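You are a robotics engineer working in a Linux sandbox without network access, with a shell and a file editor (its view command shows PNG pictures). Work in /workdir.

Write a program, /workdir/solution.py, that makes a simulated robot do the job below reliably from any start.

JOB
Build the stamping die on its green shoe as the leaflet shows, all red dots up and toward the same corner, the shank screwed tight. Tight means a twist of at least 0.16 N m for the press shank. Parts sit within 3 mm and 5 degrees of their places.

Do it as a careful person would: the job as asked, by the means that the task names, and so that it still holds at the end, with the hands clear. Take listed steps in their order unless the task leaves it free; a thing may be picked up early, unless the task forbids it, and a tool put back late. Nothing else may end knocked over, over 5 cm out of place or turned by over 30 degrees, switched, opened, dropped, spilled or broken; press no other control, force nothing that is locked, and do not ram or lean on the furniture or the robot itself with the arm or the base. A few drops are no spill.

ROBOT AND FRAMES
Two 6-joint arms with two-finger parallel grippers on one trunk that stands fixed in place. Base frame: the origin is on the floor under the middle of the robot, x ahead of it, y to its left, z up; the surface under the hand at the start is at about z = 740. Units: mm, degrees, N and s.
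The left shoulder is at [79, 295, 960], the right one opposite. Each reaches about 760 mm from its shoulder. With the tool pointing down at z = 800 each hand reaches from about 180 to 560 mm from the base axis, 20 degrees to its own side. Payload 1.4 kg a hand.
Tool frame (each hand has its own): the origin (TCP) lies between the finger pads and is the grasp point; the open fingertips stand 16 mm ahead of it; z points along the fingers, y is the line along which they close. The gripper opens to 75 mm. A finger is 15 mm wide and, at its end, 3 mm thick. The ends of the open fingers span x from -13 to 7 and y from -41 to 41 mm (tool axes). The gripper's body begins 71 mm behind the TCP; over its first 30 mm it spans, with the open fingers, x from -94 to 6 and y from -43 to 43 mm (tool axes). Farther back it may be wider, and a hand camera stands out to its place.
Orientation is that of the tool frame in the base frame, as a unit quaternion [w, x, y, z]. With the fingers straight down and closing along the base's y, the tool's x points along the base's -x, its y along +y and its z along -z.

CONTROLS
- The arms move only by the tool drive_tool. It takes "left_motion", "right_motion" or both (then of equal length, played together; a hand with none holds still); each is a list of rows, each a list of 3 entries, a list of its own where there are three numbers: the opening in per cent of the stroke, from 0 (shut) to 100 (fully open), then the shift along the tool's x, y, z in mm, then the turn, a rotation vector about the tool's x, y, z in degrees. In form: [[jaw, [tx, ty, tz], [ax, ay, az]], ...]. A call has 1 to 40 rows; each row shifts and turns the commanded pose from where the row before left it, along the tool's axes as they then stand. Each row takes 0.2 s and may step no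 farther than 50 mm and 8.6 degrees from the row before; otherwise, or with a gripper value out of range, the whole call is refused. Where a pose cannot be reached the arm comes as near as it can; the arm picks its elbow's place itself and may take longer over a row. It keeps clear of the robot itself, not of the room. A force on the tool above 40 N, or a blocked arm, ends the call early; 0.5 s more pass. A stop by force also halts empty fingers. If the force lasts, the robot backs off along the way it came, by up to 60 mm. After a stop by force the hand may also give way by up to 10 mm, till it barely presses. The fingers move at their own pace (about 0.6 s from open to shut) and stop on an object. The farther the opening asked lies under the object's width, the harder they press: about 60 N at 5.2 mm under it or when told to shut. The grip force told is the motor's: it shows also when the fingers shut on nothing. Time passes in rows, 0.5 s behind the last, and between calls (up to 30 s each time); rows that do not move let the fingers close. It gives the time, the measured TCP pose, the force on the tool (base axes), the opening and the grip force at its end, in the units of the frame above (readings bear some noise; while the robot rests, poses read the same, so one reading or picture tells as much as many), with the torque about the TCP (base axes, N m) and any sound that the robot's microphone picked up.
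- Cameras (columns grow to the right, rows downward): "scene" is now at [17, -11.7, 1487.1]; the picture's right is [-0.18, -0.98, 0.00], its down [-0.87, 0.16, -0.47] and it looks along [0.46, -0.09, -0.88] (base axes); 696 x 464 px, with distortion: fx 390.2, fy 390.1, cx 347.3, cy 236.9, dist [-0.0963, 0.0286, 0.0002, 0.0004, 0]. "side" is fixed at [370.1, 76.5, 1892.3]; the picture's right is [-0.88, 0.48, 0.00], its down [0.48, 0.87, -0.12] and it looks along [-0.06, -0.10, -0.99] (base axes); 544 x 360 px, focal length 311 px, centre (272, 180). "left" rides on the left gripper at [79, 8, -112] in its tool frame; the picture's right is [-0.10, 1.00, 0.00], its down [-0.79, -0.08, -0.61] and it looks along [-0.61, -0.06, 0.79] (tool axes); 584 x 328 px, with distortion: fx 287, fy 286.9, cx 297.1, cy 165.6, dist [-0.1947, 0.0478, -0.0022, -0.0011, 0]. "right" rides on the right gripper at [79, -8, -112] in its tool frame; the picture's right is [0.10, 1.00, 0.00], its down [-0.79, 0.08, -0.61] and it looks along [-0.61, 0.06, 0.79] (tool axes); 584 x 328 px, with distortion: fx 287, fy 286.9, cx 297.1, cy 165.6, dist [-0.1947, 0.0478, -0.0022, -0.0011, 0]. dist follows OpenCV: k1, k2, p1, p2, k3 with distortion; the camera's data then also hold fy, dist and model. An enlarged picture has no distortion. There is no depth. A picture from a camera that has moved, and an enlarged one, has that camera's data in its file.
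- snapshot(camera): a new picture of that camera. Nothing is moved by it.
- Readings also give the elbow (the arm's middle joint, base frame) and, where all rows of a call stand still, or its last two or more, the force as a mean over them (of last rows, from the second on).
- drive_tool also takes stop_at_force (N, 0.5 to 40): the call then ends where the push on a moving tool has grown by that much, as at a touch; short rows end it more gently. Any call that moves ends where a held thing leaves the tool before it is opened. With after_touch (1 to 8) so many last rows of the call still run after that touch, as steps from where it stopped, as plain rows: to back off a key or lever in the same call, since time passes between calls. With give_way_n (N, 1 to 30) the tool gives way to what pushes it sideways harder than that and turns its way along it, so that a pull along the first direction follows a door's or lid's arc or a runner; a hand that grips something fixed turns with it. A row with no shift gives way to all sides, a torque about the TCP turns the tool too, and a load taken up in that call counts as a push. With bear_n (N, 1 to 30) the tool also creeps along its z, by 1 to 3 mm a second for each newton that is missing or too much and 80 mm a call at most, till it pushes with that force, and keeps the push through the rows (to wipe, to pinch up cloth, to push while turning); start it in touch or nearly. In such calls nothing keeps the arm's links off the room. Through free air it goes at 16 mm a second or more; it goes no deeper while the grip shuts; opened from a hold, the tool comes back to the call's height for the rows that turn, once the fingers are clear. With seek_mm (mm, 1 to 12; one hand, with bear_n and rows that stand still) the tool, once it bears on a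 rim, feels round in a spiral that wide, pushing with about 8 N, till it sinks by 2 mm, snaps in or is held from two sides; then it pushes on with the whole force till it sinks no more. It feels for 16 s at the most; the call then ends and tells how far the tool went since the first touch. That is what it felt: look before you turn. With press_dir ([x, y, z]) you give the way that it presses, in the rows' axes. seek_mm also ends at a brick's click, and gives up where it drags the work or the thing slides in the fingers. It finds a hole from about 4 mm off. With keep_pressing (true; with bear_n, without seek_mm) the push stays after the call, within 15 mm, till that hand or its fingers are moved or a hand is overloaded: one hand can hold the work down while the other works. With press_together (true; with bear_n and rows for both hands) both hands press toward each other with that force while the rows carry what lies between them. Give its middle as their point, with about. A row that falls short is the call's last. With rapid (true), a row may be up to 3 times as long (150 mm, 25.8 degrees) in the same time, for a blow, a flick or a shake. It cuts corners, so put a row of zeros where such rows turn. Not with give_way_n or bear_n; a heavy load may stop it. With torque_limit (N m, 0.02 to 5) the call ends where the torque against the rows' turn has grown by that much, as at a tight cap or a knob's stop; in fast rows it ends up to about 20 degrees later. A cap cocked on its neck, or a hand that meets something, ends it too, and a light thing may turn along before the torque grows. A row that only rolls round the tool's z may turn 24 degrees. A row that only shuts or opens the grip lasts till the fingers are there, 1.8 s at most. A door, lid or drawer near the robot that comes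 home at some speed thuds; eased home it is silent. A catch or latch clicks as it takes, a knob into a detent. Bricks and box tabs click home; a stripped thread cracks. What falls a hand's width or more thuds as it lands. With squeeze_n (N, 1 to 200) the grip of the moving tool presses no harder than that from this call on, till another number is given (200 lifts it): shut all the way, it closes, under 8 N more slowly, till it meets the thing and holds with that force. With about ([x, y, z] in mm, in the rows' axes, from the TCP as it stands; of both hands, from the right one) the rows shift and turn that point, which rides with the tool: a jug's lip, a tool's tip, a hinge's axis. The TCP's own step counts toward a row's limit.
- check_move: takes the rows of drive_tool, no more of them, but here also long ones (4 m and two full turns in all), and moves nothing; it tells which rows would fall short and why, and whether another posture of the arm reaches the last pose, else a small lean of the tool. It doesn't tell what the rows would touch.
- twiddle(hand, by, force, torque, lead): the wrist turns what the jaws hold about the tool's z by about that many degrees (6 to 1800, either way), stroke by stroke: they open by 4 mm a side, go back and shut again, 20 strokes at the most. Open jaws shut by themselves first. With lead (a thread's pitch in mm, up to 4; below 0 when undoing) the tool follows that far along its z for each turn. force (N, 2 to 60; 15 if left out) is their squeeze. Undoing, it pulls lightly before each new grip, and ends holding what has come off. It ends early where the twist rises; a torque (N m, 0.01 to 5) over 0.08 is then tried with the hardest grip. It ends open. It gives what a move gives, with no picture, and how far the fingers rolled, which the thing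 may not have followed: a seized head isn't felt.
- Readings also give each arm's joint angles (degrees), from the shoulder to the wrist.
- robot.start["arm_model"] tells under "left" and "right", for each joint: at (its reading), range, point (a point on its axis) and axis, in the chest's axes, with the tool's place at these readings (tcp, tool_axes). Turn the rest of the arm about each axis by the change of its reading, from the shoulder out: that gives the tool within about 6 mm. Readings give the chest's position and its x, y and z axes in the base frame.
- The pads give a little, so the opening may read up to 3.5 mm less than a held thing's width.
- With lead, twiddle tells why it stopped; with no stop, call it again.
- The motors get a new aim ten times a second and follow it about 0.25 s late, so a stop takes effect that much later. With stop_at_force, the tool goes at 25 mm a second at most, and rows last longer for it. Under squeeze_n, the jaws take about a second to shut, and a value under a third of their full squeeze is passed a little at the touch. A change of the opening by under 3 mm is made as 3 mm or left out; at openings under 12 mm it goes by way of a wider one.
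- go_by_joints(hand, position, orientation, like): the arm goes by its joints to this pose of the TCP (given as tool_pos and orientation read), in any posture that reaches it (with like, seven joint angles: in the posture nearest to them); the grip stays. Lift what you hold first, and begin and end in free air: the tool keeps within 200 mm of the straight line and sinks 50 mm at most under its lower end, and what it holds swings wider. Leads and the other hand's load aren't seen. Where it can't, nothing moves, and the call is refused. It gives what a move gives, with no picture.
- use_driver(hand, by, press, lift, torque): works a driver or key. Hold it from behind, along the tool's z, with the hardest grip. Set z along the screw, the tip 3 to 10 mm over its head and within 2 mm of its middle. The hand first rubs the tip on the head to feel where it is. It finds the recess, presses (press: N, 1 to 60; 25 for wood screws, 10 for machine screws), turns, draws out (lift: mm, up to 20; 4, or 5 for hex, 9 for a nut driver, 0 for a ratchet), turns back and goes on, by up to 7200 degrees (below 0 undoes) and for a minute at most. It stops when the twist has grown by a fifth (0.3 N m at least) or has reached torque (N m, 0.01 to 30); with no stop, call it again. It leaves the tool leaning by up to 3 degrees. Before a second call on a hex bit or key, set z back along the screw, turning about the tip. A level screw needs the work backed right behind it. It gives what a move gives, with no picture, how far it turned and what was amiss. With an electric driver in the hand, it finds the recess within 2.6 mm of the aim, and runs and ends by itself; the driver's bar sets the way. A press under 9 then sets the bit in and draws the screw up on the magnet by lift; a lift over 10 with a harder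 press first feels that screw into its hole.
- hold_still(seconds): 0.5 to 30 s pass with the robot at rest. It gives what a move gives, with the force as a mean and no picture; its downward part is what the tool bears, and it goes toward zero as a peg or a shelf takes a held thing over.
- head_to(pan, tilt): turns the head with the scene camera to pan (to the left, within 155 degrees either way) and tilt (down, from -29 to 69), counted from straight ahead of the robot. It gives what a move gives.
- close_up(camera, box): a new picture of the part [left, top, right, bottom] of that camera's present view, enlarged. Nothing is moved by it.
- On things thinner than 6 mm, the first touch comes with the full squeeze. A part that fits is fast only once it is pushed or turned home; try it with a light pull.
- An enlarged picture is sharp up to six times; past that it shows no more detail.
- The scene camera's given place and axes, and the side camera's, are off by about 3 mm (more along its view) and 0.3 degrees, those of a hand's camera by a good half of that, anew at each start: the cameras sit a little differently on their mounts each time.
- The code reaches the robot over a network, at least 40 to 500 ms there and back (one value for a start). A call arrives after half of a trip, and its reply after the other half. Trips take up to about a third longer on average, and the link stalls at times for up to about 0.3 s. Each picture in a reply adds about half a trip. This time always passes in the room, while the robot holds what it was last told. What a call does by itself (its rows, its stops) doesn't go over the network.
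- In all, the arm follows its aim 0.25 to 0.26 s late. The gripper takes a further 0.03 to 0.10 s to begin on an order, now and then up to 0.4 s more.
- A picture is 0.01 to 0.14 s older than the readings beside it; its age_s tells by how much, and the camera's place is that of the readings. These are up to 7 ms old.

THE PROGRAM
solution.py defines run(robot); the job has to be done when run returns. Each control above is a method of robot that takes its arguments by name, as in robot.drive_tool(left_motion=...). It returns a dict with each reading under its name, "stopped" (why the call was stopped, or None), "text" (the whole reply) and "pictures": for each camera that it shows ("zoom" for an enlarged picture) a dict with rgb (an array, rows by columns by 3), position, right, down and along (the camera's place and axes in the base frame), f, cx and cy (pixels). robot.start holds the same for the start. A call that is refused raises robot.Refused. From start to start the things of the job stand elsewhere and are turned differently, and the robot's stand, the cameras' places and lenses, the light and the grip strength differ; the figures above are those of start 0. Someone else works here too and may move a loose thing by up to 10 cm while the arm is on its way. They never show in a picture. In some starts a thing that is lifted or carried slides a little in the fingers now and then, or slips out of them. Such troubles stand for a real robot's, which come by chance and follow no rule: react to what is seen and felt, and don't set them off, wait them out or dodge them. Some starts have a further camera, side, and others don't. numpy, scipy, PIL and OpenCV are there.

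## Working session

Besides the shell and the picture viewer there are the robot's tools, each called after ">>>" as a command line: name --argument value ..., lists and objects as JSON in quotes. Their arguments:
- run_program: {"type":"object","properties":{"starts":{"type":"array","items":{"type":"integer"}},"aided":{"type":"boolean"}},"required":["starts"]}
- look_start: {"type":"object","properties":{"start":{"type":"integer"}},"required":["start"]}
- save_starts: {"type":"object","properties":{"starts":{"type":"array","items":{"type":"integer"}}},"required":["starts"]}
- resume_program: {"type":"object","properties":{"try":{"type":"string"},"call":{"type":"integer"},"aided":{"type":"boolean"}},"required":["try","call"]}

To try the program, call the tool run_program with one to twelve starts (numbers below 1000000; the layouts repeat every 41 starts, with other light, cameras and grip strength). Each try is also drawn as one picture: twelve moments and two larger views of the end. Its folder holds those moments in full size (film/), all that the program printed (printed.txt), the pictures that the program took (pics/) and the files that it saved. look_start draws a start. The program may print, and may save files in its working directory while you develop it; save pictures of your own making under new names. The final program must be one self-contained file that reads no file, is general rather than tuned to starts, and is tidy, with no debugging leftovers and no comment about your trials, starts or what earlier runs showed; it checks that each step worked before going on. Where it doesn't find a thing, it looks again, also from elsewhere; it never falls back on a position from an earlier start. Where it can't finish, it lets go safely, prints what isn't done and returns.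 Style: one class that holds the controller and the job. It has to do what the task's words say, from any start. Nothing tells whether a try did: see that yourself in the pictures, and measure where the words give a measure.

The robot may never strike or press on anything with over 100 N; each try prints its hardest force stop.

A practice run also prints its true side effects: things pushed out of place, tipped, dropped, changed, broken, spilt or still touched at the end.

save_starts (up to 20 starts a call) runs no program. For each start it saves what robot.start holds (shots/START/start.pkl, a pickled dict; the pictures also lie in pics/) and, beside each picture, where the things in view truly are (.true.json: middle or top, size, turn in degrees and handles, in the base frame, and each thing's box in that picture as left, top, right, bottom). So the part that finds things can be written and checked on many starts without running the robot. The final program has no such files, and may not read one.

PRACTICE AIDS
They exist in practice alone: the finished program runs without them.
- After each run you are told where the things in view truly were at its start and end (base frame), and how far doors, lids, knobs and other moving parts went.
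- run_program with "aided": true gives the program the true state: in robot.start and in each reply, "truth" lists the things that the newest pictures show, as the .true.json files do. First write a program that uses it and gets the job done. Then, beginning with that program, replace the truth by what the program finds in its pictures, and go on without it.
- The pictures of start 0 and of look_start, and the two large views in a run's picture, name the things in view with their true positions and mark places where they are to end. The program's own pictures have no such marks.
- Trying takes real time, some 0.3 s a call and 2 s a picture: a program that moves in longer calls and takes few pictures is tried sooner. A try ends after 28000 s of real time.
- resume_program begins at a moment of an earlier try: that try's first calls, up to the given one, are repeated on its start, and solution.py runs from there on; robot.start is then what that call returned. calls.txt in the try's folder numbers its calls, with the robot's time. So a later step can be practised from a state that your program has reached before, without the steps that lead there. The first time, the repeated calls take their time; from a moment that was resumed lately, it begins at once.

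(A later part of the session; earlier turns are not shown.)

>>> run_program --starts '[102,105,109,110,111,112,129,131,132,135,138,140]'

```text
start 102: the program ran to its end; ended at 1090 s after 643 calls; force stops 0; side effects: none; picture: runs/053_start102/film.png
truly, at the start (base frame, mm): die shoe middle [419.0, -258.0, 756.0], turned 143.0 degrees; die insert middle [505.0, 94.0, 750.0], turned -150.0 degrees; guide pillar middle [437.0, -409.0, 802.0], turned -97.0 degrees; strip guide middle [255.0, -252.0, 747.0], turned -170.0 degrees; die spring middle [542.0, -460.0, 756.0], turned 158.0 degrees; guide pillar middle [431.0, -459.0, 802.0], turned -97.0 degrees; strip guide middle [261.0, -136.0, 747.0], turned -68.0 degrees; die spring middle [493.0, -649.0, 756.0], turned 142.0 degrees; stripper plate middle [261.0, 29.0, 744.0], turned -100.0 degrees; punch plate middle [354.0, 167.0, 746.0], turned -89.0 degrees; round punch middle [425.0, -509.0, 775.0], turned -97.0 degrees; square punch middle [274.0, -467.0, 769.0], turned -98.0 degrees; top plate middle [414.0, -50.0, 749.0], turned -52.0 degrees; press shank middle [223.0, -335.0, 753.0], turned 49.0 degrees; shank rest middle [330.0, -540.0, 745.0], turned -90.0 degrees; tool block middle [428.0, -484.0, 755.0], turned -97.0 degrees
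truly, at the end (base frame, mm): die shoe middle [419.0, -258.0, 756.0], turned 143.0 degrees; die insert middle [419.0, -259.0, 764.0], turned 142.0 degrees; guide pillar middle [464.0, -293.0, 802.0], turned -161.0 degrees; strip guide middle [436.0, -235.0, 771.0], turned -38.0 degrees; die spring middle [463.0, -293.0, 802.0], turned -1.0 degrees; guide pillar middle [372.0, -222.0, 802.0], turned -89.0 degrees; strip guide middle [401.0, -282.0, 771.0], turned -37.0 degrees; die spring middle [372.0, -222.0, 802.0], turned -63.0 degrees; stripper plate middle [418.0, -258.0, 782.0], turned 142.0 degrees; punch plate middle [418.0, -257.0, 824.0], turned 142.0 degrees; round punch middle [431.0, -267.0, 810.0], turned 112.0 degrees; square punch middle [408.0, -250.0, 810.0], turned -38.0 degrees; top plate middle [418.0, -257.0, 839.0], turned -38.0 degrees; press shank middle [418.0, -257.0, 865.0], turned -103.0 degrees; shank rest middle [331.0, -540.0, 745.0], turned -90.0 degrees; tool block middle [428.0, -484.0, 755.0], turned -97.0 degrees
Setback: the guide slipped out of the fingers.
Setback: the guide slipped out of the fingers.
Setback: the guide lies on another face.
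The die is built.

start 105: the program ran to its end; ended at 920 s after 576 calls; force stops 0; side effects: none; picture: runs/053_start105/film.png
truly, at the start (base frame, mm): die shoe middle [389.0, -221.0, 756.0], turned 1.0 degrees; die insert middle [552.0, -202.0, 750.0], turned 41.0 degrees; guide pillar middle [562.0, -343.0, 802.0], turned -104.0 degrees; strip guide middle [453.0, -43.0, 747.0], turned -34.0 degrees; die spring middle [363.0, -131.0, 756.0], turned -121.0 degrees; guide pillar middle [549.0, -391.0, 802.0], turned -104.0 degrees; strip guide middle [708.0, 159.0, 747.0], turned -80.0 degrees; die spring middle [555.0, -79.0, 756.0], turned 126.0 degrees; stripper plate middle [356.0, 91.0, 744.0], turned -95.0 degrees; punch plate middle [456.0, 181.0, 746.0], turned -89.0 degrees; round punch middle [537.0, -440.0, 775.0], turned -104.0 degrees; square punch middle [625.0, -418.0, 769.0], turned 179.0 degrees; top plate middle [539.0, 127.0, 749.0], turned -97.0 degrees; press shank middle [330.0, -377.0, 753.0], turned -66.0 degrees; shank rest middle [430.0, -440.0, 745.0], turned -90.0 degrees; tool block middle [543.0, -415.0, 755.0], turned -104.0 degrees
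truly, at the end (base frame, mm): die shoe middle [389.0, -221.0, 756.0], turned 1.0 degrees; die insert middle [389.0, -221.0, 764.0], turned 1.0 degrees; guide pillar middle [446.0, -220.0, 802.0], turned 101.0 degrees; strip guide middle [389.0, -250.0, 771.0], turned -180.0 degrees; die spring middle [330.0, -220.0, 802.0], turned -120.0 degrees; guide pillar middle [330.0, -221.0, 802.0], turned 12.0 degrees; strip guide middle [388.0, -192.0, 771.0], turned -179.0 degrees; die spring middle [446.0, -220.0, 802.0], turned 156.0 degrees; stripper plate middle [388.0, -220.0, 782.0], turned 0.0 degrees; punch plate middle [387.0, -220.0, 824.0], turned 0.0 degrees; round punch middle [372.0, -221.0, 810.0], turned -166.0 degrees; square punch middle [400.0, -220.0, 810.0], turned -180.0 degrees; top plate middle [387.0, -220.0, 839.0], turned -180.0 degrees; press shank middle [387.0, -220.0, 865.0], turned -39.0 degrees; shank rest middle [433.0, -441.0, 745.0], turned -90.0 degrees
Setback: the top plate slipped out of the fingers.
The die is built.

start 109: the program ran to its end; ended at 858 s after 519 calls; force stops 0; side effects: none; picture: runs/053_start109/film.png
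truly, at the start (base frame, mm): die shoe middle [411.0, -174.0, 756.0], turned -87.0 degrees; die insert middle [301.0, -226.0, 750.0], turned 126.0 degrees; guide pillar middle [510.0, -337.0, 802.0], turned -100.0 degrees; strip guide middle [298.0, -114.0, 747.0], turned -153.0 degrees; die spring middle [595.0, -445.0, 756.0], turned 179.0 degrees; guide pillar middle [501.0, -386.0, 802.0], turned -100.0 degrees; strip guide middle [376.0, 38.0, 747.0], turned -93.0 degrees; die spring middle [334.0, -385.0, 756.0], turned -34.0 degrees; stripper plate middle [509.0, 67.0, 744.0], turned 173.0 degrees; punch plate middle [378.0, 235.0, 746.0], turned 53.0 degrees; round punch middle [493.0, -436.0, 775.0], turned -100.0 degrees; square punch middle [396.0, -419.0, 769.0], turned -178.0 degrees; top plate middle [539.0, -185.0, 749.0], turned 113.0 degrees; press shank middle [265.0, -418.0, 753.0], turned 45.0 degrees; tool block middle [497.0, -411.0, 755.0], turned -100.0 degrees; shank rest middle [380.0, -490.0, 745.0], turned -90.0 degrees
truly, at the end (base frame, mm): die shoe middle [411.0, -174.0, 756.0], turned -87.0 degrees; die insert middle [410.0, -174.0, 764.0], turned -87.0 degrees; guide pillar middle [413.0, -232.0, 802.0], turned -87.0 degrees; strip guide middle [382.0, -176.0, 771.0], turned 94.0 degrees; die spring middle [413.0, -231.0, 802.0], turned -180.0 degrees; guide pillar middle [408.0, -116.0, 802.0], turned -74.0 degrees; strip guide middle [440.0, -172.0, 771.0], turned -87.0 degrees; die spring middle [408.0, -115.0, 802.0], turned -137.0 degrees; stripper plate middle [411.0, -173.0, 782.0], turned -88.0 degrees; punch plate middle [410.0, -174.0, 824.0], turned -88.0 degrees; round punch middle [410.0, -158.0, 810.0],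 turned -73.0 degrees; square punch middle [411.0, -185.0, 810.0], turned 92.0 degrees; top plate middle [410.0, -174.0, 839.0], turned -87.0 degrees; press shank middle [410.0, -174.0, 865.0], turned -112.0 degrees; shank rest middle [381.0, -489.0, 745.0], turned -90.0 degrees
Setback: the stripper isn't where it was.
Setback: the stripper slipped out of the fingers.
The die is built.

start 110: the program ran to its end; ended at 999 s after 662 calls; force stops 0; side effects: none; picture: runs/053_start110/film.png
truly, at the start (base frame, mm): die shoe middle [450.0, -126.0, 756.0], turned 173.0 degrees; die insert middle [551.0, 204.0, 750.0], turned -4.0 degrees; guide pillar middle [591.0, -361.0, 802.0], turned -85.0 degrees; strip guide middle [288.0, 151.0, 747.0], turned 133.0 degrees; die spring middle [441.0, -367.0, 756.0], turned -40.0 degrees; guide pillar middle [596.0, -410.0, 802.0], turned -85.0 degrees; strip guide middle [618.0, -58.0, 747.0], turned 42.0 degrees; die spring middle [424.0, -283.0, 756.0], turned 24.0 degrees; stripper plate middle [360.0, 150.0, 744.0], turned -90.0 degrees; punch plate middle [447.0, 132.0, 746.0], turned -96.0 degrees; round punch middle [600.0, -460.0, 775.0], turned -85.0 degrees; square punch middle [434.0, -548.0, 769.0], turned 32.0 degrees; top plate middle [603.0, 69.0, 749.0], turned -98.0 degrees; press shank middle [589.0, -155.0, 753.0], turned -143.0 degrees; shank rest middle [430.0, -490.0, 745.0], turned -90.0 degrees; tool block middle [598.0, -435.0, 755.0], turned -85.0 degrees
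truly, at the end (base frame, mm): die shoe middle [450.0, -126.0, 756.0], turned 173.0 degrees; die insert middle [449.0, -127.0, 764.0], turned 173.0 degrees; guide pillar middle [508.0, -134.0, 802.0], turned -65.0 degrees; strip guide middle [453.0, -97.0, 771.0], turned 172.0 degrees; die spring middle [392.0, -118.0, 802.0], turned 36.0 degrees; guide pillar middle [393.0, -118.0, 802.0], turned -177.0 degrees; strip guide middle [446.0, -155.0, 771.0], turned 172.0 degrees; die spring middle [508.0, -135.0, 802.0], turned 46.0 degrees; stripper plate middle [450.0, -126.0, 782.0], turned 172.0 degrees; punch plate middle [450.0, -126.0, 824.0], turned 171.0 degrees; round punch middle [466.0, -128.0, 810.0], turned 36.0 degrees; square punch middle [438.0, -125.0, 810.0], turned -9.0 degrees; top plate middle [450.0, -126.0, 839.0], turned -8.0 degrees; press shank middle [450.0, -126.0, 865.0], turned -50.0 degrees; shank rest middle [430.0, -492.0, 745.0], turned -90.0 degrees
Setback: the pillar doesn't go down.
Setback: the spring isn't where it was.
The die is built.

start 111: the program ran to its end; ended at 904 s after 556 calls; force stops 0; side effects: none; picture: runs/053_start111/film.png
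truly, at the start (base frame, mm): die shoe middle [394.0, -217.0, 756.0], turned -5.0 degrees; die insert middle [265.0, 1.0, 750.0], turned -95.0 degrees; guide pillar middle [449.0, -388.0, 802.0], turned -93.0 degrees; strip guide middle [257.0, -259.0, 747.0], turned -56.0 degrees; die spring middle [360.0, -384.0, 756.0], turned 7.0 degrees; guide pillar middle [446.0, -438.0, 802.0], turned -93.0 degrees; strip guide middle [354.0, -71.0, 747.0], turned -140.0 degrees; die spring middle [223.0, -351.0, 756.0], turned -76.0 degrees; stripper plate middle [219.0, 145.0, 744.0], turned -105.0 degrees; punch plate middle [367.0, 117.0, 746.0], turned -111.0 degrees; round punch middle [443.0, -488.0, 775.0], turned -93.0 degrees; square punch middle [270.0, -325.0, 769.0], turned 93.0 degrees; top plate middle [586.0, 145.0, 749.0], turned -85.0 degrees; press shank middle [535.0, -410.0, 753.0], turned 175.0 degrees; tool block middle [445.0, -463.0, 755.0], turned -93.0 degrees; shank rest middle [330.0, -490.0, 745.0], turned -90.0 degrees
truly, at the end (base frame, mm): die shoe middle [394.0, -217.0, 756.0], turned -5.0 degrees; die insert middle [394.0, -218.0, 764.0], turned -5.0 degrees; guide pillar middle [336.0, -212.0, 802.0], turned -62.0 degrees; strip guide middle [396.0, -188.0, 771.0], turned -5.0 degrees; die spring middle [336.0, -212.0, 802.0], turned -135.0 degrees; guide pillar middle [452.0, -222.0, 802.0], turned -5.0 degrees; strip guide middle [392.0, -246.0, 771.0], turned 176.0 degrees; die spring middle [452.0, -222.0, 802.0], turned -52.0 degrees; stripper plate middle [394.0, -217.0, 782.0], turned -4.0 degrees; punch plate middle [394.0, -217.0, 824.0], turned -6.0 degrees; round punch middle [378.0, -215.0, 810.0], turned -111.0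 degrees; square punch middle [406.0, -218.0, 810.0], turned -5.0 degrees; top plate middle [394.0, -217.0, 839.0], turned -5.0 degrees; press shank middle [394.0, -217.0, 865.0], turned -64.0 degrees; shank rest middle [332.0, -492.0, 745.0], turned -90.0 degrees; tool block middle [444.0, -463.0, 755.0], turned -93.0 degrees
Setback: the spring slipped out of the fingers.
The die is built.

start 112: the program ran to its end; ended at 1047 s after 681 calls; force stops 0; side effects: none; picture: runs/053_start112/film.png
truly, at the start (base frame, mm): die shoe middle [334.0, -207.0, 756.0], turned -9.0 degrees; die insert middle [239.0, -68.0, 750.0], turned -165.0 degrees; guide pillar middle [400.0, -370.0, 802.0], turned -79.0 degrees; strip guide middle [474.0, 64.0, 747.0], turned 135.0 degrees; die spring middle [217.0, -364.0, 756.0], turned 156.0 degrees; guide pillar middle [409.0, -419.0, 802.0], turned -79.0 degrees; strip guide middle [285.0, 46.0, 747.0], turned 162.0 degrees; die spring middle [407.0, -69.0, 756.0], turned 123.0 degrees; stripper plate middle [237.0, 200.0, 744.0], turned 6.0 degrees; punch plate middle [360.0, 200.0, 746.0], turned -90.0 degrees; round punch middle [418.0, -468.0, 775.0], turned -79.0 degrees; square punch middle [280.0, -513.0, 769.0], turned -4.0 degrees; top plate middle [492.0, 185.0, 749.0], turned -18.0 degrees; press shank middle [550.0, -380.0, 753.0], turned -159.0 degrees; shank rest middle [330.0, -440.0, 745.0], turned -90.0 degrees; tool block middle [413.0, -444.0, 755.0], turned -79.0 degrees
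truly, at the end (base frame, mm): die shoe middle [334.0, -207.0, 756.0], turned -9.0 degrees; die insert middle [335.0, -207.0, 764.0], turned -9.0 degrees; guide pillar middle [391.0, -216.0, 802.0], turned -88.0 degrees; strip guide middle [338.0, -178.0, 771.0], turned 171.0 degrees; die spring middle [390.0, -216.0, 802.0], turned -168.0 degrees; guide pillar middle [276.0, -197.0, 802.0], turned -75.0 degrees; strip guide middle [329.0, -235.0, 771.0], turned -9.0 degrees; die spring middle [276.0, -197.0, 802.0], turned 97.0 degrees; stripper plate middle [333.0, -207.0, 782.0], turned -9.0 degrees; punch plate middle [333.0, -206.0, 824.0], turned -9.0 degrees; round punch middle [317.0, -204.0, 810.0], turned 171.0 degrees; square punch middle [345.0, -208.0, 810.0], turned -9.0 degrees; top plate middle [333.0, -206.0, 839.0], turned -9.0 degrees; press shank middle [333.0, -206.0, 865.0], turned -70.0 degrees; shank rest middle [331.0, -443.0, 745.0], turned -90.0 degrees; tool block middle [413.0, -444.0, 755.0], turned -79.0 degrees
Setback: the guide slipped out of the fingers.
Setback: the punch plate slipped out of the fingers.
Setback: the top plate slipped out of the fingers.
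The die is built.

start 129: the program ran to its end; ended at 817 s after 554 calls; force stops 0; side effects: none; picture: runs/053_start129/film.png
truly, at the start (base frame, mm): die shoe middle [429.0, -268.0, 756.0], turned 171.0 degrees; die insert middle [265.0, -420.0, 750.0], turned -165.0 degrees; guide pillar middle [425.0, -482.0, 802.0], turned -92.0 degrees; strip guide middle [282.0, -186.0, 747.0], turned 176.0 degrees; die spring middle [257.0, -244.0, 756.0], turned 101.0 degrees; guide pillar middle [424.0, -532.0, 802.0], turned -92.0 degrees; strip guide middle [194.0, -46.0, 747.0], turned 70.0 degrees; die spring middle [560.0, -559.0, 756.0], turned -74.0 degrees; stripper plate middle [266.0, 57.0, 744.0], turned -92.0 degrees; punch plate middle [405.0, 158.0, 746.0], turned -131.0 degrees; round punch middle [423.0, -582.0, 775.0], turned -92.0 degrees; square punch middle [217.0, -527.0, 769.0], turned 153.0 degrees; top plate middle [481.0, -82.0, 749.0], turned 65.0 degrees; press shank middle [424.0, -397.0, 753.0], turned 40.0 degrees; tool block middle [423.0, -557.0, 755.0], turned -92.0 degrees; shank rest middle [330.0, -590.0, 745.0], turned -90.0 degrees
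truly, at the end (base frame, mm): die shoe middle [429.0, -268.0, 756.0], turned 171.0 degrees; die insert middle [429.0, -268.0, 764.0], turned 171.0 degrees; guide pillar middle [486.0, -278.0, 802.0], turned -157.0 degrees; strip guide middle [433.0, -240.0, 771.0], turned 170.0 degrees; die spring middle [486.0, -278.0, 802.0], turned -44.0 degrees; guide pillar middle [371.0, -259.0, 802.0], turned -100.0 degrees; strip guide middle [425.0, -297.0, 771.0], turned -9.0 degrees; die spring middle [372.0, -259.0, 802.0], turned -129.0 degrees; stripper plate middle [429.0, -269.0, 782.0], turned 171.0 degrees; punch plate middle [428.0, -269.0, 824.0], turned 170.0 degrees; round punch middle [444.0, -272.0, 810.0], turned 142.0 degrees; square punch middle [417.0, -267.0, 810.0], turned -10.0 degrees; top plate middle [428.0, -268.0, 839.0], turned -10.0 degrees; press shank middle [428.0, -268.0, 865.0], turned 50.0 degrees; shank rest middle [330.0, -589.0, 745.0], turned -90.0 degrees; tool block middle [423.0, -557.0, 755.0], turned -92.0 degrees
Setback: the guide isn't where it was.
The die is built.

start 131: the program ran to its end; ended at 916 s after 544 calls; force stops 0; side effects: none; picture: runs/053_start131/film.png
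truly, at the start (base frame, mm): die shoe middle [428.0, -135.0, 756.0], turned -42.0 degrees; die insert middle [239.0, -4.0, 750.0], turned 60.0 degrees; guide pillar middle [460.0, -371.0, 802.0], turned -89.0 degrees; strip guide middle [259.0, -165.0, 747.0], turned -88.0 degrees; die spring middle [342.0, -260.0, 756.0], turned -86.0 degrees; guide pillar middle [461.0, -421.0, 802.0], turned -89.0 degrees; strip guide middle [267.0, -255.0, 747.0], turned -89.0 degrees; die spring middle [393.0, -420.0, 756.0], turned 154.0 degrees; stripper plate middle [288.0, 133.0, 744.0], turned 139.0 degrees; punch plate middle [410.0, 150.0, 746.0], turned -90.0 degrees; round punch middle [462.0, -471.0, 775.0], turned -89.0 degrees; square punch middle [547.0, -455.0, 769.0], turned 1.0 degrees; top plate middle [539.0, 184.0, 749.0], turned -70.0 degrees; press shank middle [579.0, -225.0, 753.0], turned 129.0 degrees; tool block middle [461.0, -446.0, 755.0], turned -89.0 degrees; shank rest middle [380.0, -490.0, 745.0], turned -90.0 degrees
truly, at the end (base frame, mm): die shoe middle [428.0, -135.0, 756.0], turned -42.0 degrees; die insert middle [428.0, -134.0, 764.0], turned -43.0 degrees; guide pillar middle [470.0, -174.0, 802.0], turned -43.0 degrees; strip guide middle [447.0, -114.0, 771.0], turned -42.0 degrees; die spring middle [385.0, -95.0, 802.0], turned -129.0 degrees; guide pillar middle [385.0, -96.0, 802.0], turned -42.0 degrees; strip guide middle [408.0, -157.0, 771.0], turned -42.0 degrees; die spring middle [470.0, -174.0, 802.0], turned 111.0 degrees; stripper plate middle [428.0, -135.0, 782.0], turned -42.0 degrees; punch plate middle [427.0, -135.0, 824.0], turned -43.0 degrees; round punch middle [416.0, -124.0, 810.0], turned -58.0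 degrees; square punch middle [436.0, -143.0, 810.0], turned -42.0 degrees; top plate middle [427.0, -135.0, 839.0], turned 138.0 degrees; press shank middle [427.0, -135.0, 865.0], turned -4.0 degrees; shank rest middle [380.0, -491.0, 745.0], turned -90.0 degrees; tool block middle [461.0, -446.0, 755.0], turned -89.0 degrees
The die is built.

start 132: the program ran to its end; ended at 847 s after 574 calls; force stops 0; side effects: none; picture: runs/053_start132/film.png
truly, at the start (base frame, mm): die shoe middle [417.0, -205.0, 756.0], turned -6.0 degrees; die insert middle [262.0, -112.0, 750.0], turned 7.0 degrees; guide pillar middle [472.0, -358.0, 802.0], turned -92.0 degrees; strip guide middle [440.0, -88.0, 747.0], turned 105.0 degrees; die spring middle [315.0, -310.0, 756.0], turned -24.0 degrees; guide pillar middle [470.0, -408.0, 802.0], turned -92.0 degrees; strip guide middle [367.0, -2.0, 747.0], turned -170.0 degrees; die spring middle [318.0, -468.0, 756.0], turned -69.0 degrees; stripper plate middle [259.0, 181.0, 744.0], turned 104.0 degrees; punch plate middle [443.0, 148.0, 746.0], turned 113.0 degrees; round punch middle [469.0, -458.0, 775.0], turned -92.0 degrees; square punch middle [539.0, -346.0, 769.0], turned -155.0 degrees; top plate middle [631.0, 144.0, 749.0], turned -175.0 degrees; press shank middle [231.0, -259.0, 753.0], turned 150.0 degrees; shank rest middle [380.0, -440.0, 745.0], turned -90.0 degrees; tool block middle [470.0, -433.0, 755.0], turned -92.0 degrees
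truly, at the end (base frame, mm): die shoe middle [417.0, -205.0, 756.0], turned -6.0 degrees; die insert middle [417.0, -205.0, 764.0], turned -6.0 degrees; guide pillar middle [475.0, -212.0, 802.0], turned -7.0 degrees; strip guide middle [420.0, -176.0, 771.0], turned 174.0 degrees; die spring middle [474.0, -212.0, 802.0], turned -31.0 degrees; guide pillar middle [359.0, -198.0, 802.0], turned -6.0 degrees; strip guide middle [414.0, -233.0, 771.0], turned -6.0 degrees; die spring middle [359.0, -198.0, 802.0], turned -76.0 degrees; stripper plate middle [417.0, -205.0, 782.0], turned -6.0 degrees; punch plate middle [417.0, -205.0, 824.0], turned -8.0 degrees; round punch middle [401.0, -203.0, 810.0], turned -128.0 degrees; square punch middle [429.0, -206.0, 810.0], turned 173.0 degrees; top plate middle [417.0, -205.0, 839.0], turned -8.0 degrees; press shank middle [417.0, -205.0, 865.0], turned -62.0 degrees; shank rest middle [384.0, -441.0, 745.0], turned -90.0 degrees; tool block middle [469.0, -433.0, 755.0], turned -92.0 degrees
The die is built.

start 135: the program ran to its end; ended at 853 s after 558 calls; force stops 0; side effects: none; picture: runs/053_start135/film.png
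truly, at the start (base frame, mm): die shoe middle [404.0, -183.0, 756.0], turned -123.0 degrees; die insert middle [378.0, -21.0, 750.0], turned -32.0 degrees; guide pillar middle [538.0, -304.0, 802.0], turned -88.0 degrees; strip guide middle [544.0, -214.0, 747.0], turned 24.0 degrees; die spring middle [665.0, -389.0, 756.0], turned 72.0 degrees; guide pillar middle [540.0, -354.0, 802.0], turned -88.0 degrees; strip guide middle [468.0, -18.0, 747.0], turned -23.0 degrees; die spring middle [311.0, -470.0, 756.0], turned 102.0 degrees; stripper plate middle [373.0, 232.0, 744.0], turned 52.0 degrees; punch plate middle [530.0, 166.0, 746.0], turned -92.0 degrees; round punch middle [541.0, -404.0, 775.0], turned -88.0 degrees; square punch middle [428.0, -343.0, 769.0], turned -144.0 degrees; top plate middle [581.0, -81.0, 749.0], turned 115.0 degrees; press shank middle [607.0, -547.0, 753.0], turned -31.0 degrees; shank rest middle [430.0, -490.0, 745.0], turned -90.0 degrees; tool block middle [540.0, -379.0, 755.0], turned -88.0 degrees
truly, at the end (base frame, mm): die shoe middle [404.0, -183.0, 756.0], turned -124.0 degrees; die insert middle [405.0, -183.0, 764.0], turned -124.0 degrees; guide pillar middle [437.0, -135.0, 802.0], turned 88.0 degrees; strip guide middle [381.0, -167.0, 771.0], turned -123.0 degrees; die spring middle [372.0, -230.0, 802.0], turned 98.0 degrees; guide pillar middle [372.0, -231.0, 802.0], turned 146.0 degrees; strip guide middle [429.0, -199.0, 771.0], turned -124.0 degrees; die spring middle [438.0, -134.0, 802.0], turned 23.0 degrees; stripper plate middle [404.0, -182.0, 782.0], turned -124.0 degrees; punch plate middle [405.0, -183.0, 824.0], turned -125.0 degrees; round punch middle [414.0, -169.0, 810.0], turned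 -65.0 degrees; square punch middle [398.0, -193.0, 810.0], turned -125.0 degrees; top plate middle [405.0, -183.0, 839.0], turned 56.0 degrees; press shank middle [405.0, -183.0, 865.0], turned -98.0 degrees; shank rest middle [433.0, -492.0, 745.0], turned -90.0 degrees
The die is built.

start 138: the program ran to its end; ended at 748 s after 538 calls; force stops 0; side effects: none; picture: runs/053_start138/film.png
truly, at the start (base frame, mm): die shoe middle [466.0, -327.0, 756.0], turned -99.0 degrees; die insert middle [415.0, -186.0, 750.0], turned 145.0 degrees; guide pillar middle [539.0, -477.0, 802.0], turned -85.0 degrees; strip guide middle [252.0, -215.0, 747.0], turned 101.0 degrees; die spring middle [350.0, -283.0, 756.0], turned 44.0 degrees; guide pillar middle [544.0, -526.0, 802.0], turned -85.0 degrees; strip guide middle [515.0, -178.0, 747.0], turned -2.0 degrees; die spring middle [240.0, -568.0, 756.0], turned 123.0 degrees; stripper plate middle [334.0, 104.0, 744.0], turned 97.0 degrees; punch plate middle [292.0, -86.0, 746.0], turned -55.0 degrees; round punch middle [548.0, -576.0, 775.0], turned -85.0 degrees; square punch middle [436.0, -701.0, 769.0], turned 27.0 degrees; top plate middle [457.0, 7.0, 749.0], turned -95.0 degrees; press shank middle [356.0, -369.0, 753.0], turned 150.0 degrees; shank rest middle [380.0, -590.0, 745.0], turned -90.0 degrees; tool block middle [546.0, -551.0, 755.0], turned -85.0 degrees
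truly, at the end (base frame, mm): die shoe middle [466.0, -327.0, 756.0], turned -99.0 degrees; die insert middle [466.0, -328.0, 764.0], turned -99.0 degrees; guide pillar middle [476.0, -270.0, 802.0], turned 2.0 degrees; strip guide middle [495.0, -332.0, 771.0], turned 81.0 degrees; die spring middle [477.0, -270.0, 802.0], turned -57.0 degrees; guide pillar middle [456.0, -384.0, 802.0], turned 1.0 degrees; strip guide middle [437.0, -322.0, 771.0], turned -100.0 degrees; die spring middle [455.0, -384.0, 802.0], turned 173.0 degrees; stripper plate middle [466.0, -327.0, 782.0], turned -100.0 degrees; punch plate middle [466.0, -326.0, 824.0], turned -100.0 degrees; round punch middle [469.0, -311.0, 810.0], turned -160.0 degrees; square punch middle [464.0, -338.0, 810.0], turned 80.0 degrees; top plate middle [466.0, -327.0, 839.0], turned 80.0 degrees; press shank middle [466.0, -327.0, 865.0], turned 86.0 degrees; shank rest middle [380.0, -590.0, 745.0], turned -90.0 degrees
The die is built.

start 140: the program ran to its end; ended at 1177 s after 772 calls; force stops 0; side effects: none; picture: runs/053_start140/film.png
truly, at the start (base frame, mm): die shoe middle [474.0, -255.0, 756.0], turned -16.0 degrees; die insert middle [306.0, -59.0, 750.0], turned 35.0 degrees; guide pillar middle [505.0, -433.0, 802.0], turned -93.0 degrees; strip guide middle [257.0, -289.0, 747.0], turned 173.0 degrees; die spring middle [321.0, -506.0, 756.0], turned -157.0 degrees; guide pillar middle [502.0, -483.0, 802.0], turned -93.0 degrees; strip guide middle [408.0, -126.0, 747.0], turned -158.0 degrees; die spring middle [324.0, -144.0, 756.0], turned -4.0 degrees; stripper plate middle [299.0, 114.0, 744.0], turned -107.0 degrees; punch plate middle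 [415.0, 33.0, 746.0], turned 70.0 degrees; round punch middle [500.0, -533.0, 775.0], turned -93.0 degrees; square punch middle [326.0, -316.0, 769.0], turned 105.0 degrees; top plate middle [543.0, -68.0, 749.0], turned -80.0 degrees; press shank middle [629.0, -475.0, 753.0], turned -158.0 degrees; shank rest middle [380.0, -540.0, 745.0], turned -90.0 degrees; tool block middle [501.0, -508.0, 755.0], turned -93.0 degrees
truly, at the end (base frame, mm): die shoe middle [474.0, -255.0, 756.0], turned -16.0 degrees; die insert middle [473.0, -254.0, 764.0], turned -16.0 degrees; guide pillar middle [418.0, -238.0, 802.0], turned 108.0 degrees; strip guide middle [481.0, -227.0, 771.0], turned 165.0 degrees; die spring middle [418.0, -238.0, 802.0], turned -38.0 degrees; guide pillar middle [530.0, -271.0, 802.0], turned 41.0 degrees; strip guide middle [466.0, -282.0, 771.0], turned 164.0 degrees; die spring middle [530.0, -272.0, 802.0], turned 40.0 degrees; stripper plate middle [474.0, -254.0, 782.0], turned -16.0 degrees; punch plate middle [474.0, -255.0, 824.0], turned -16.0 degrees; round punch middle [459.0, -251.0, 810.0], turned 164.0 degrees; square punch middle [485.0, -258.0, 810.0], turned -16.0 degrees; top plate middle [474.0, -255.0, 839.0], turned -16.0 degrees; press shank middle [695.0, -434.0, 753.0], turned -142.0 degrees; shank rest middle [380.0, -540.0, 745.0], turned -90.0 degrees
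Setback: the pillar slipped out of the fingers.
Setback: the pillar isn't where it was.
Setback: the pillar isn't where it was.
Setback: the pillar isn't where it was.
Setback: the shank isn't where it was.
Setback: the shank can't be reached.
Setback: the shank can't be reached.
Setback: the shank isn't where it was.
Setback: the shank can't be reached.
Setback: the shank can't be reached.
Setback: the shank can't be reached.
Setback: the shank can't be reached.
Setback: the shank can't be reached.
Setback: the shank can't be reached.
Setback: the shank can't be reached.
Setback: the shank can't be reached.
Setback: the shank can't be reached.
Setback: the shank can't be reached.
Setback: the shank can't be reached.
Setback: the shank can't be reached.
Setback: the shank can't be reached.
Setback: the shank can't be reached.
Setback: the shank can't be reached.
Setback: the shank can't be reached.
Setback: the shank can't be reached.
Setback: the shank can't be reached.
Setback: the shank can't be reached.
Setback: the shank can't be reached.
Setback: the shank can't be reached.
Setback: the shank can't be reached.
Setback: the shank can't be reached.
Setback: the shank can't be reached.
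Setback: the shank can't be reached.
Setback: the shank can't be reached.
Not done: screw the shank tight, square up the stack, put the shank's rest back.
```

```bash
cd /workdir && ls && ls runs/053_start140 | head -80
```

```text
__pycache__
build.py
c1.py
c2.py
c3.py
c4.py
cal.pkl
dev.py
devb.py
edit.py
final.py
hj.py
hp.py
kin.py
ko.py
ko2.py
lg.py
m1.py
m2.py
m3.py
meas.py
mo.py
mont.py
o1.txt
o2.txt
off.py
off2.py
pics
pl.py
probe2.pkl
q1.py
q10.py
q11.py
q12.py
q13.py
q14.py
q15.py
q2.py
q3.py
q4.py
q5.py
q6.py
q7.py
q8.py
q9.py
res.sh
runs
sc.py
se.py
shots
sim.py
sim0.txt
sim1.txt
sol.py
solution.py
src
src_v1
src_v2
src_v3
src_v4
src_v5
src_v6
src_v7
start0
sv.py
t1.py
t2.py
t_106.py
t_70.py
t_a.py
t_b.py
t_c.py
t_d.py
t_e.py
t_f.py
t_g.py
t_reg.py
tmp_a.py
tools_list.py
v
vis.py
wrap_build.py
wrap_dev.py
calls.txt
film
film.png
log.txt
look001.pkl
look002.pkl
look003.jpg
look003.pkl
look004.jpg
look004.pkl
look005.jpg
look005.pkl
look006.jpg
look006.pkl
look007.jpg
look007.pkl
look008.jpg
look008.pkl
look009.jpg
look009.pkl
look010.jpg
look010.pkl
look011.jpg
look011.pkl
look012.jpg
look012.pkl
look013.jpg
look013.pkl
look014.jpg
look014.pkl
look015.jpg
look015.pkl
look016.jpg
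look016.pkl
look017.jpg
look017.pkl
look018.jpg
look018.pkl
look019.jpg
look019.pkl
look020.jpg
look020.pkl
look021.jpg
look021.pkl
look022.jpg
look022.pkl
look023.jpg
look023.pkl
look024.jpg
look024.pkl
look025.jpg
look025.pkl
look026.jpg
look026.pkl
look027.jpg
look027.pkl
look028.jpg
look028.pkl
look029.jpg
look029.pkl
look030.jpg
look030.pkl
look031.jpg
look031.pkl
look032.jpg
look032.pkl
look033.jpg
look033.pkl
look034.jpg
look034.pkl
look035.jpg
look035.pkl
look036.jpg
look036.pkl
look037.jpg
look037.pkl
look038.jpg
look038.pkl
look039.jpg
look039.pkl
```

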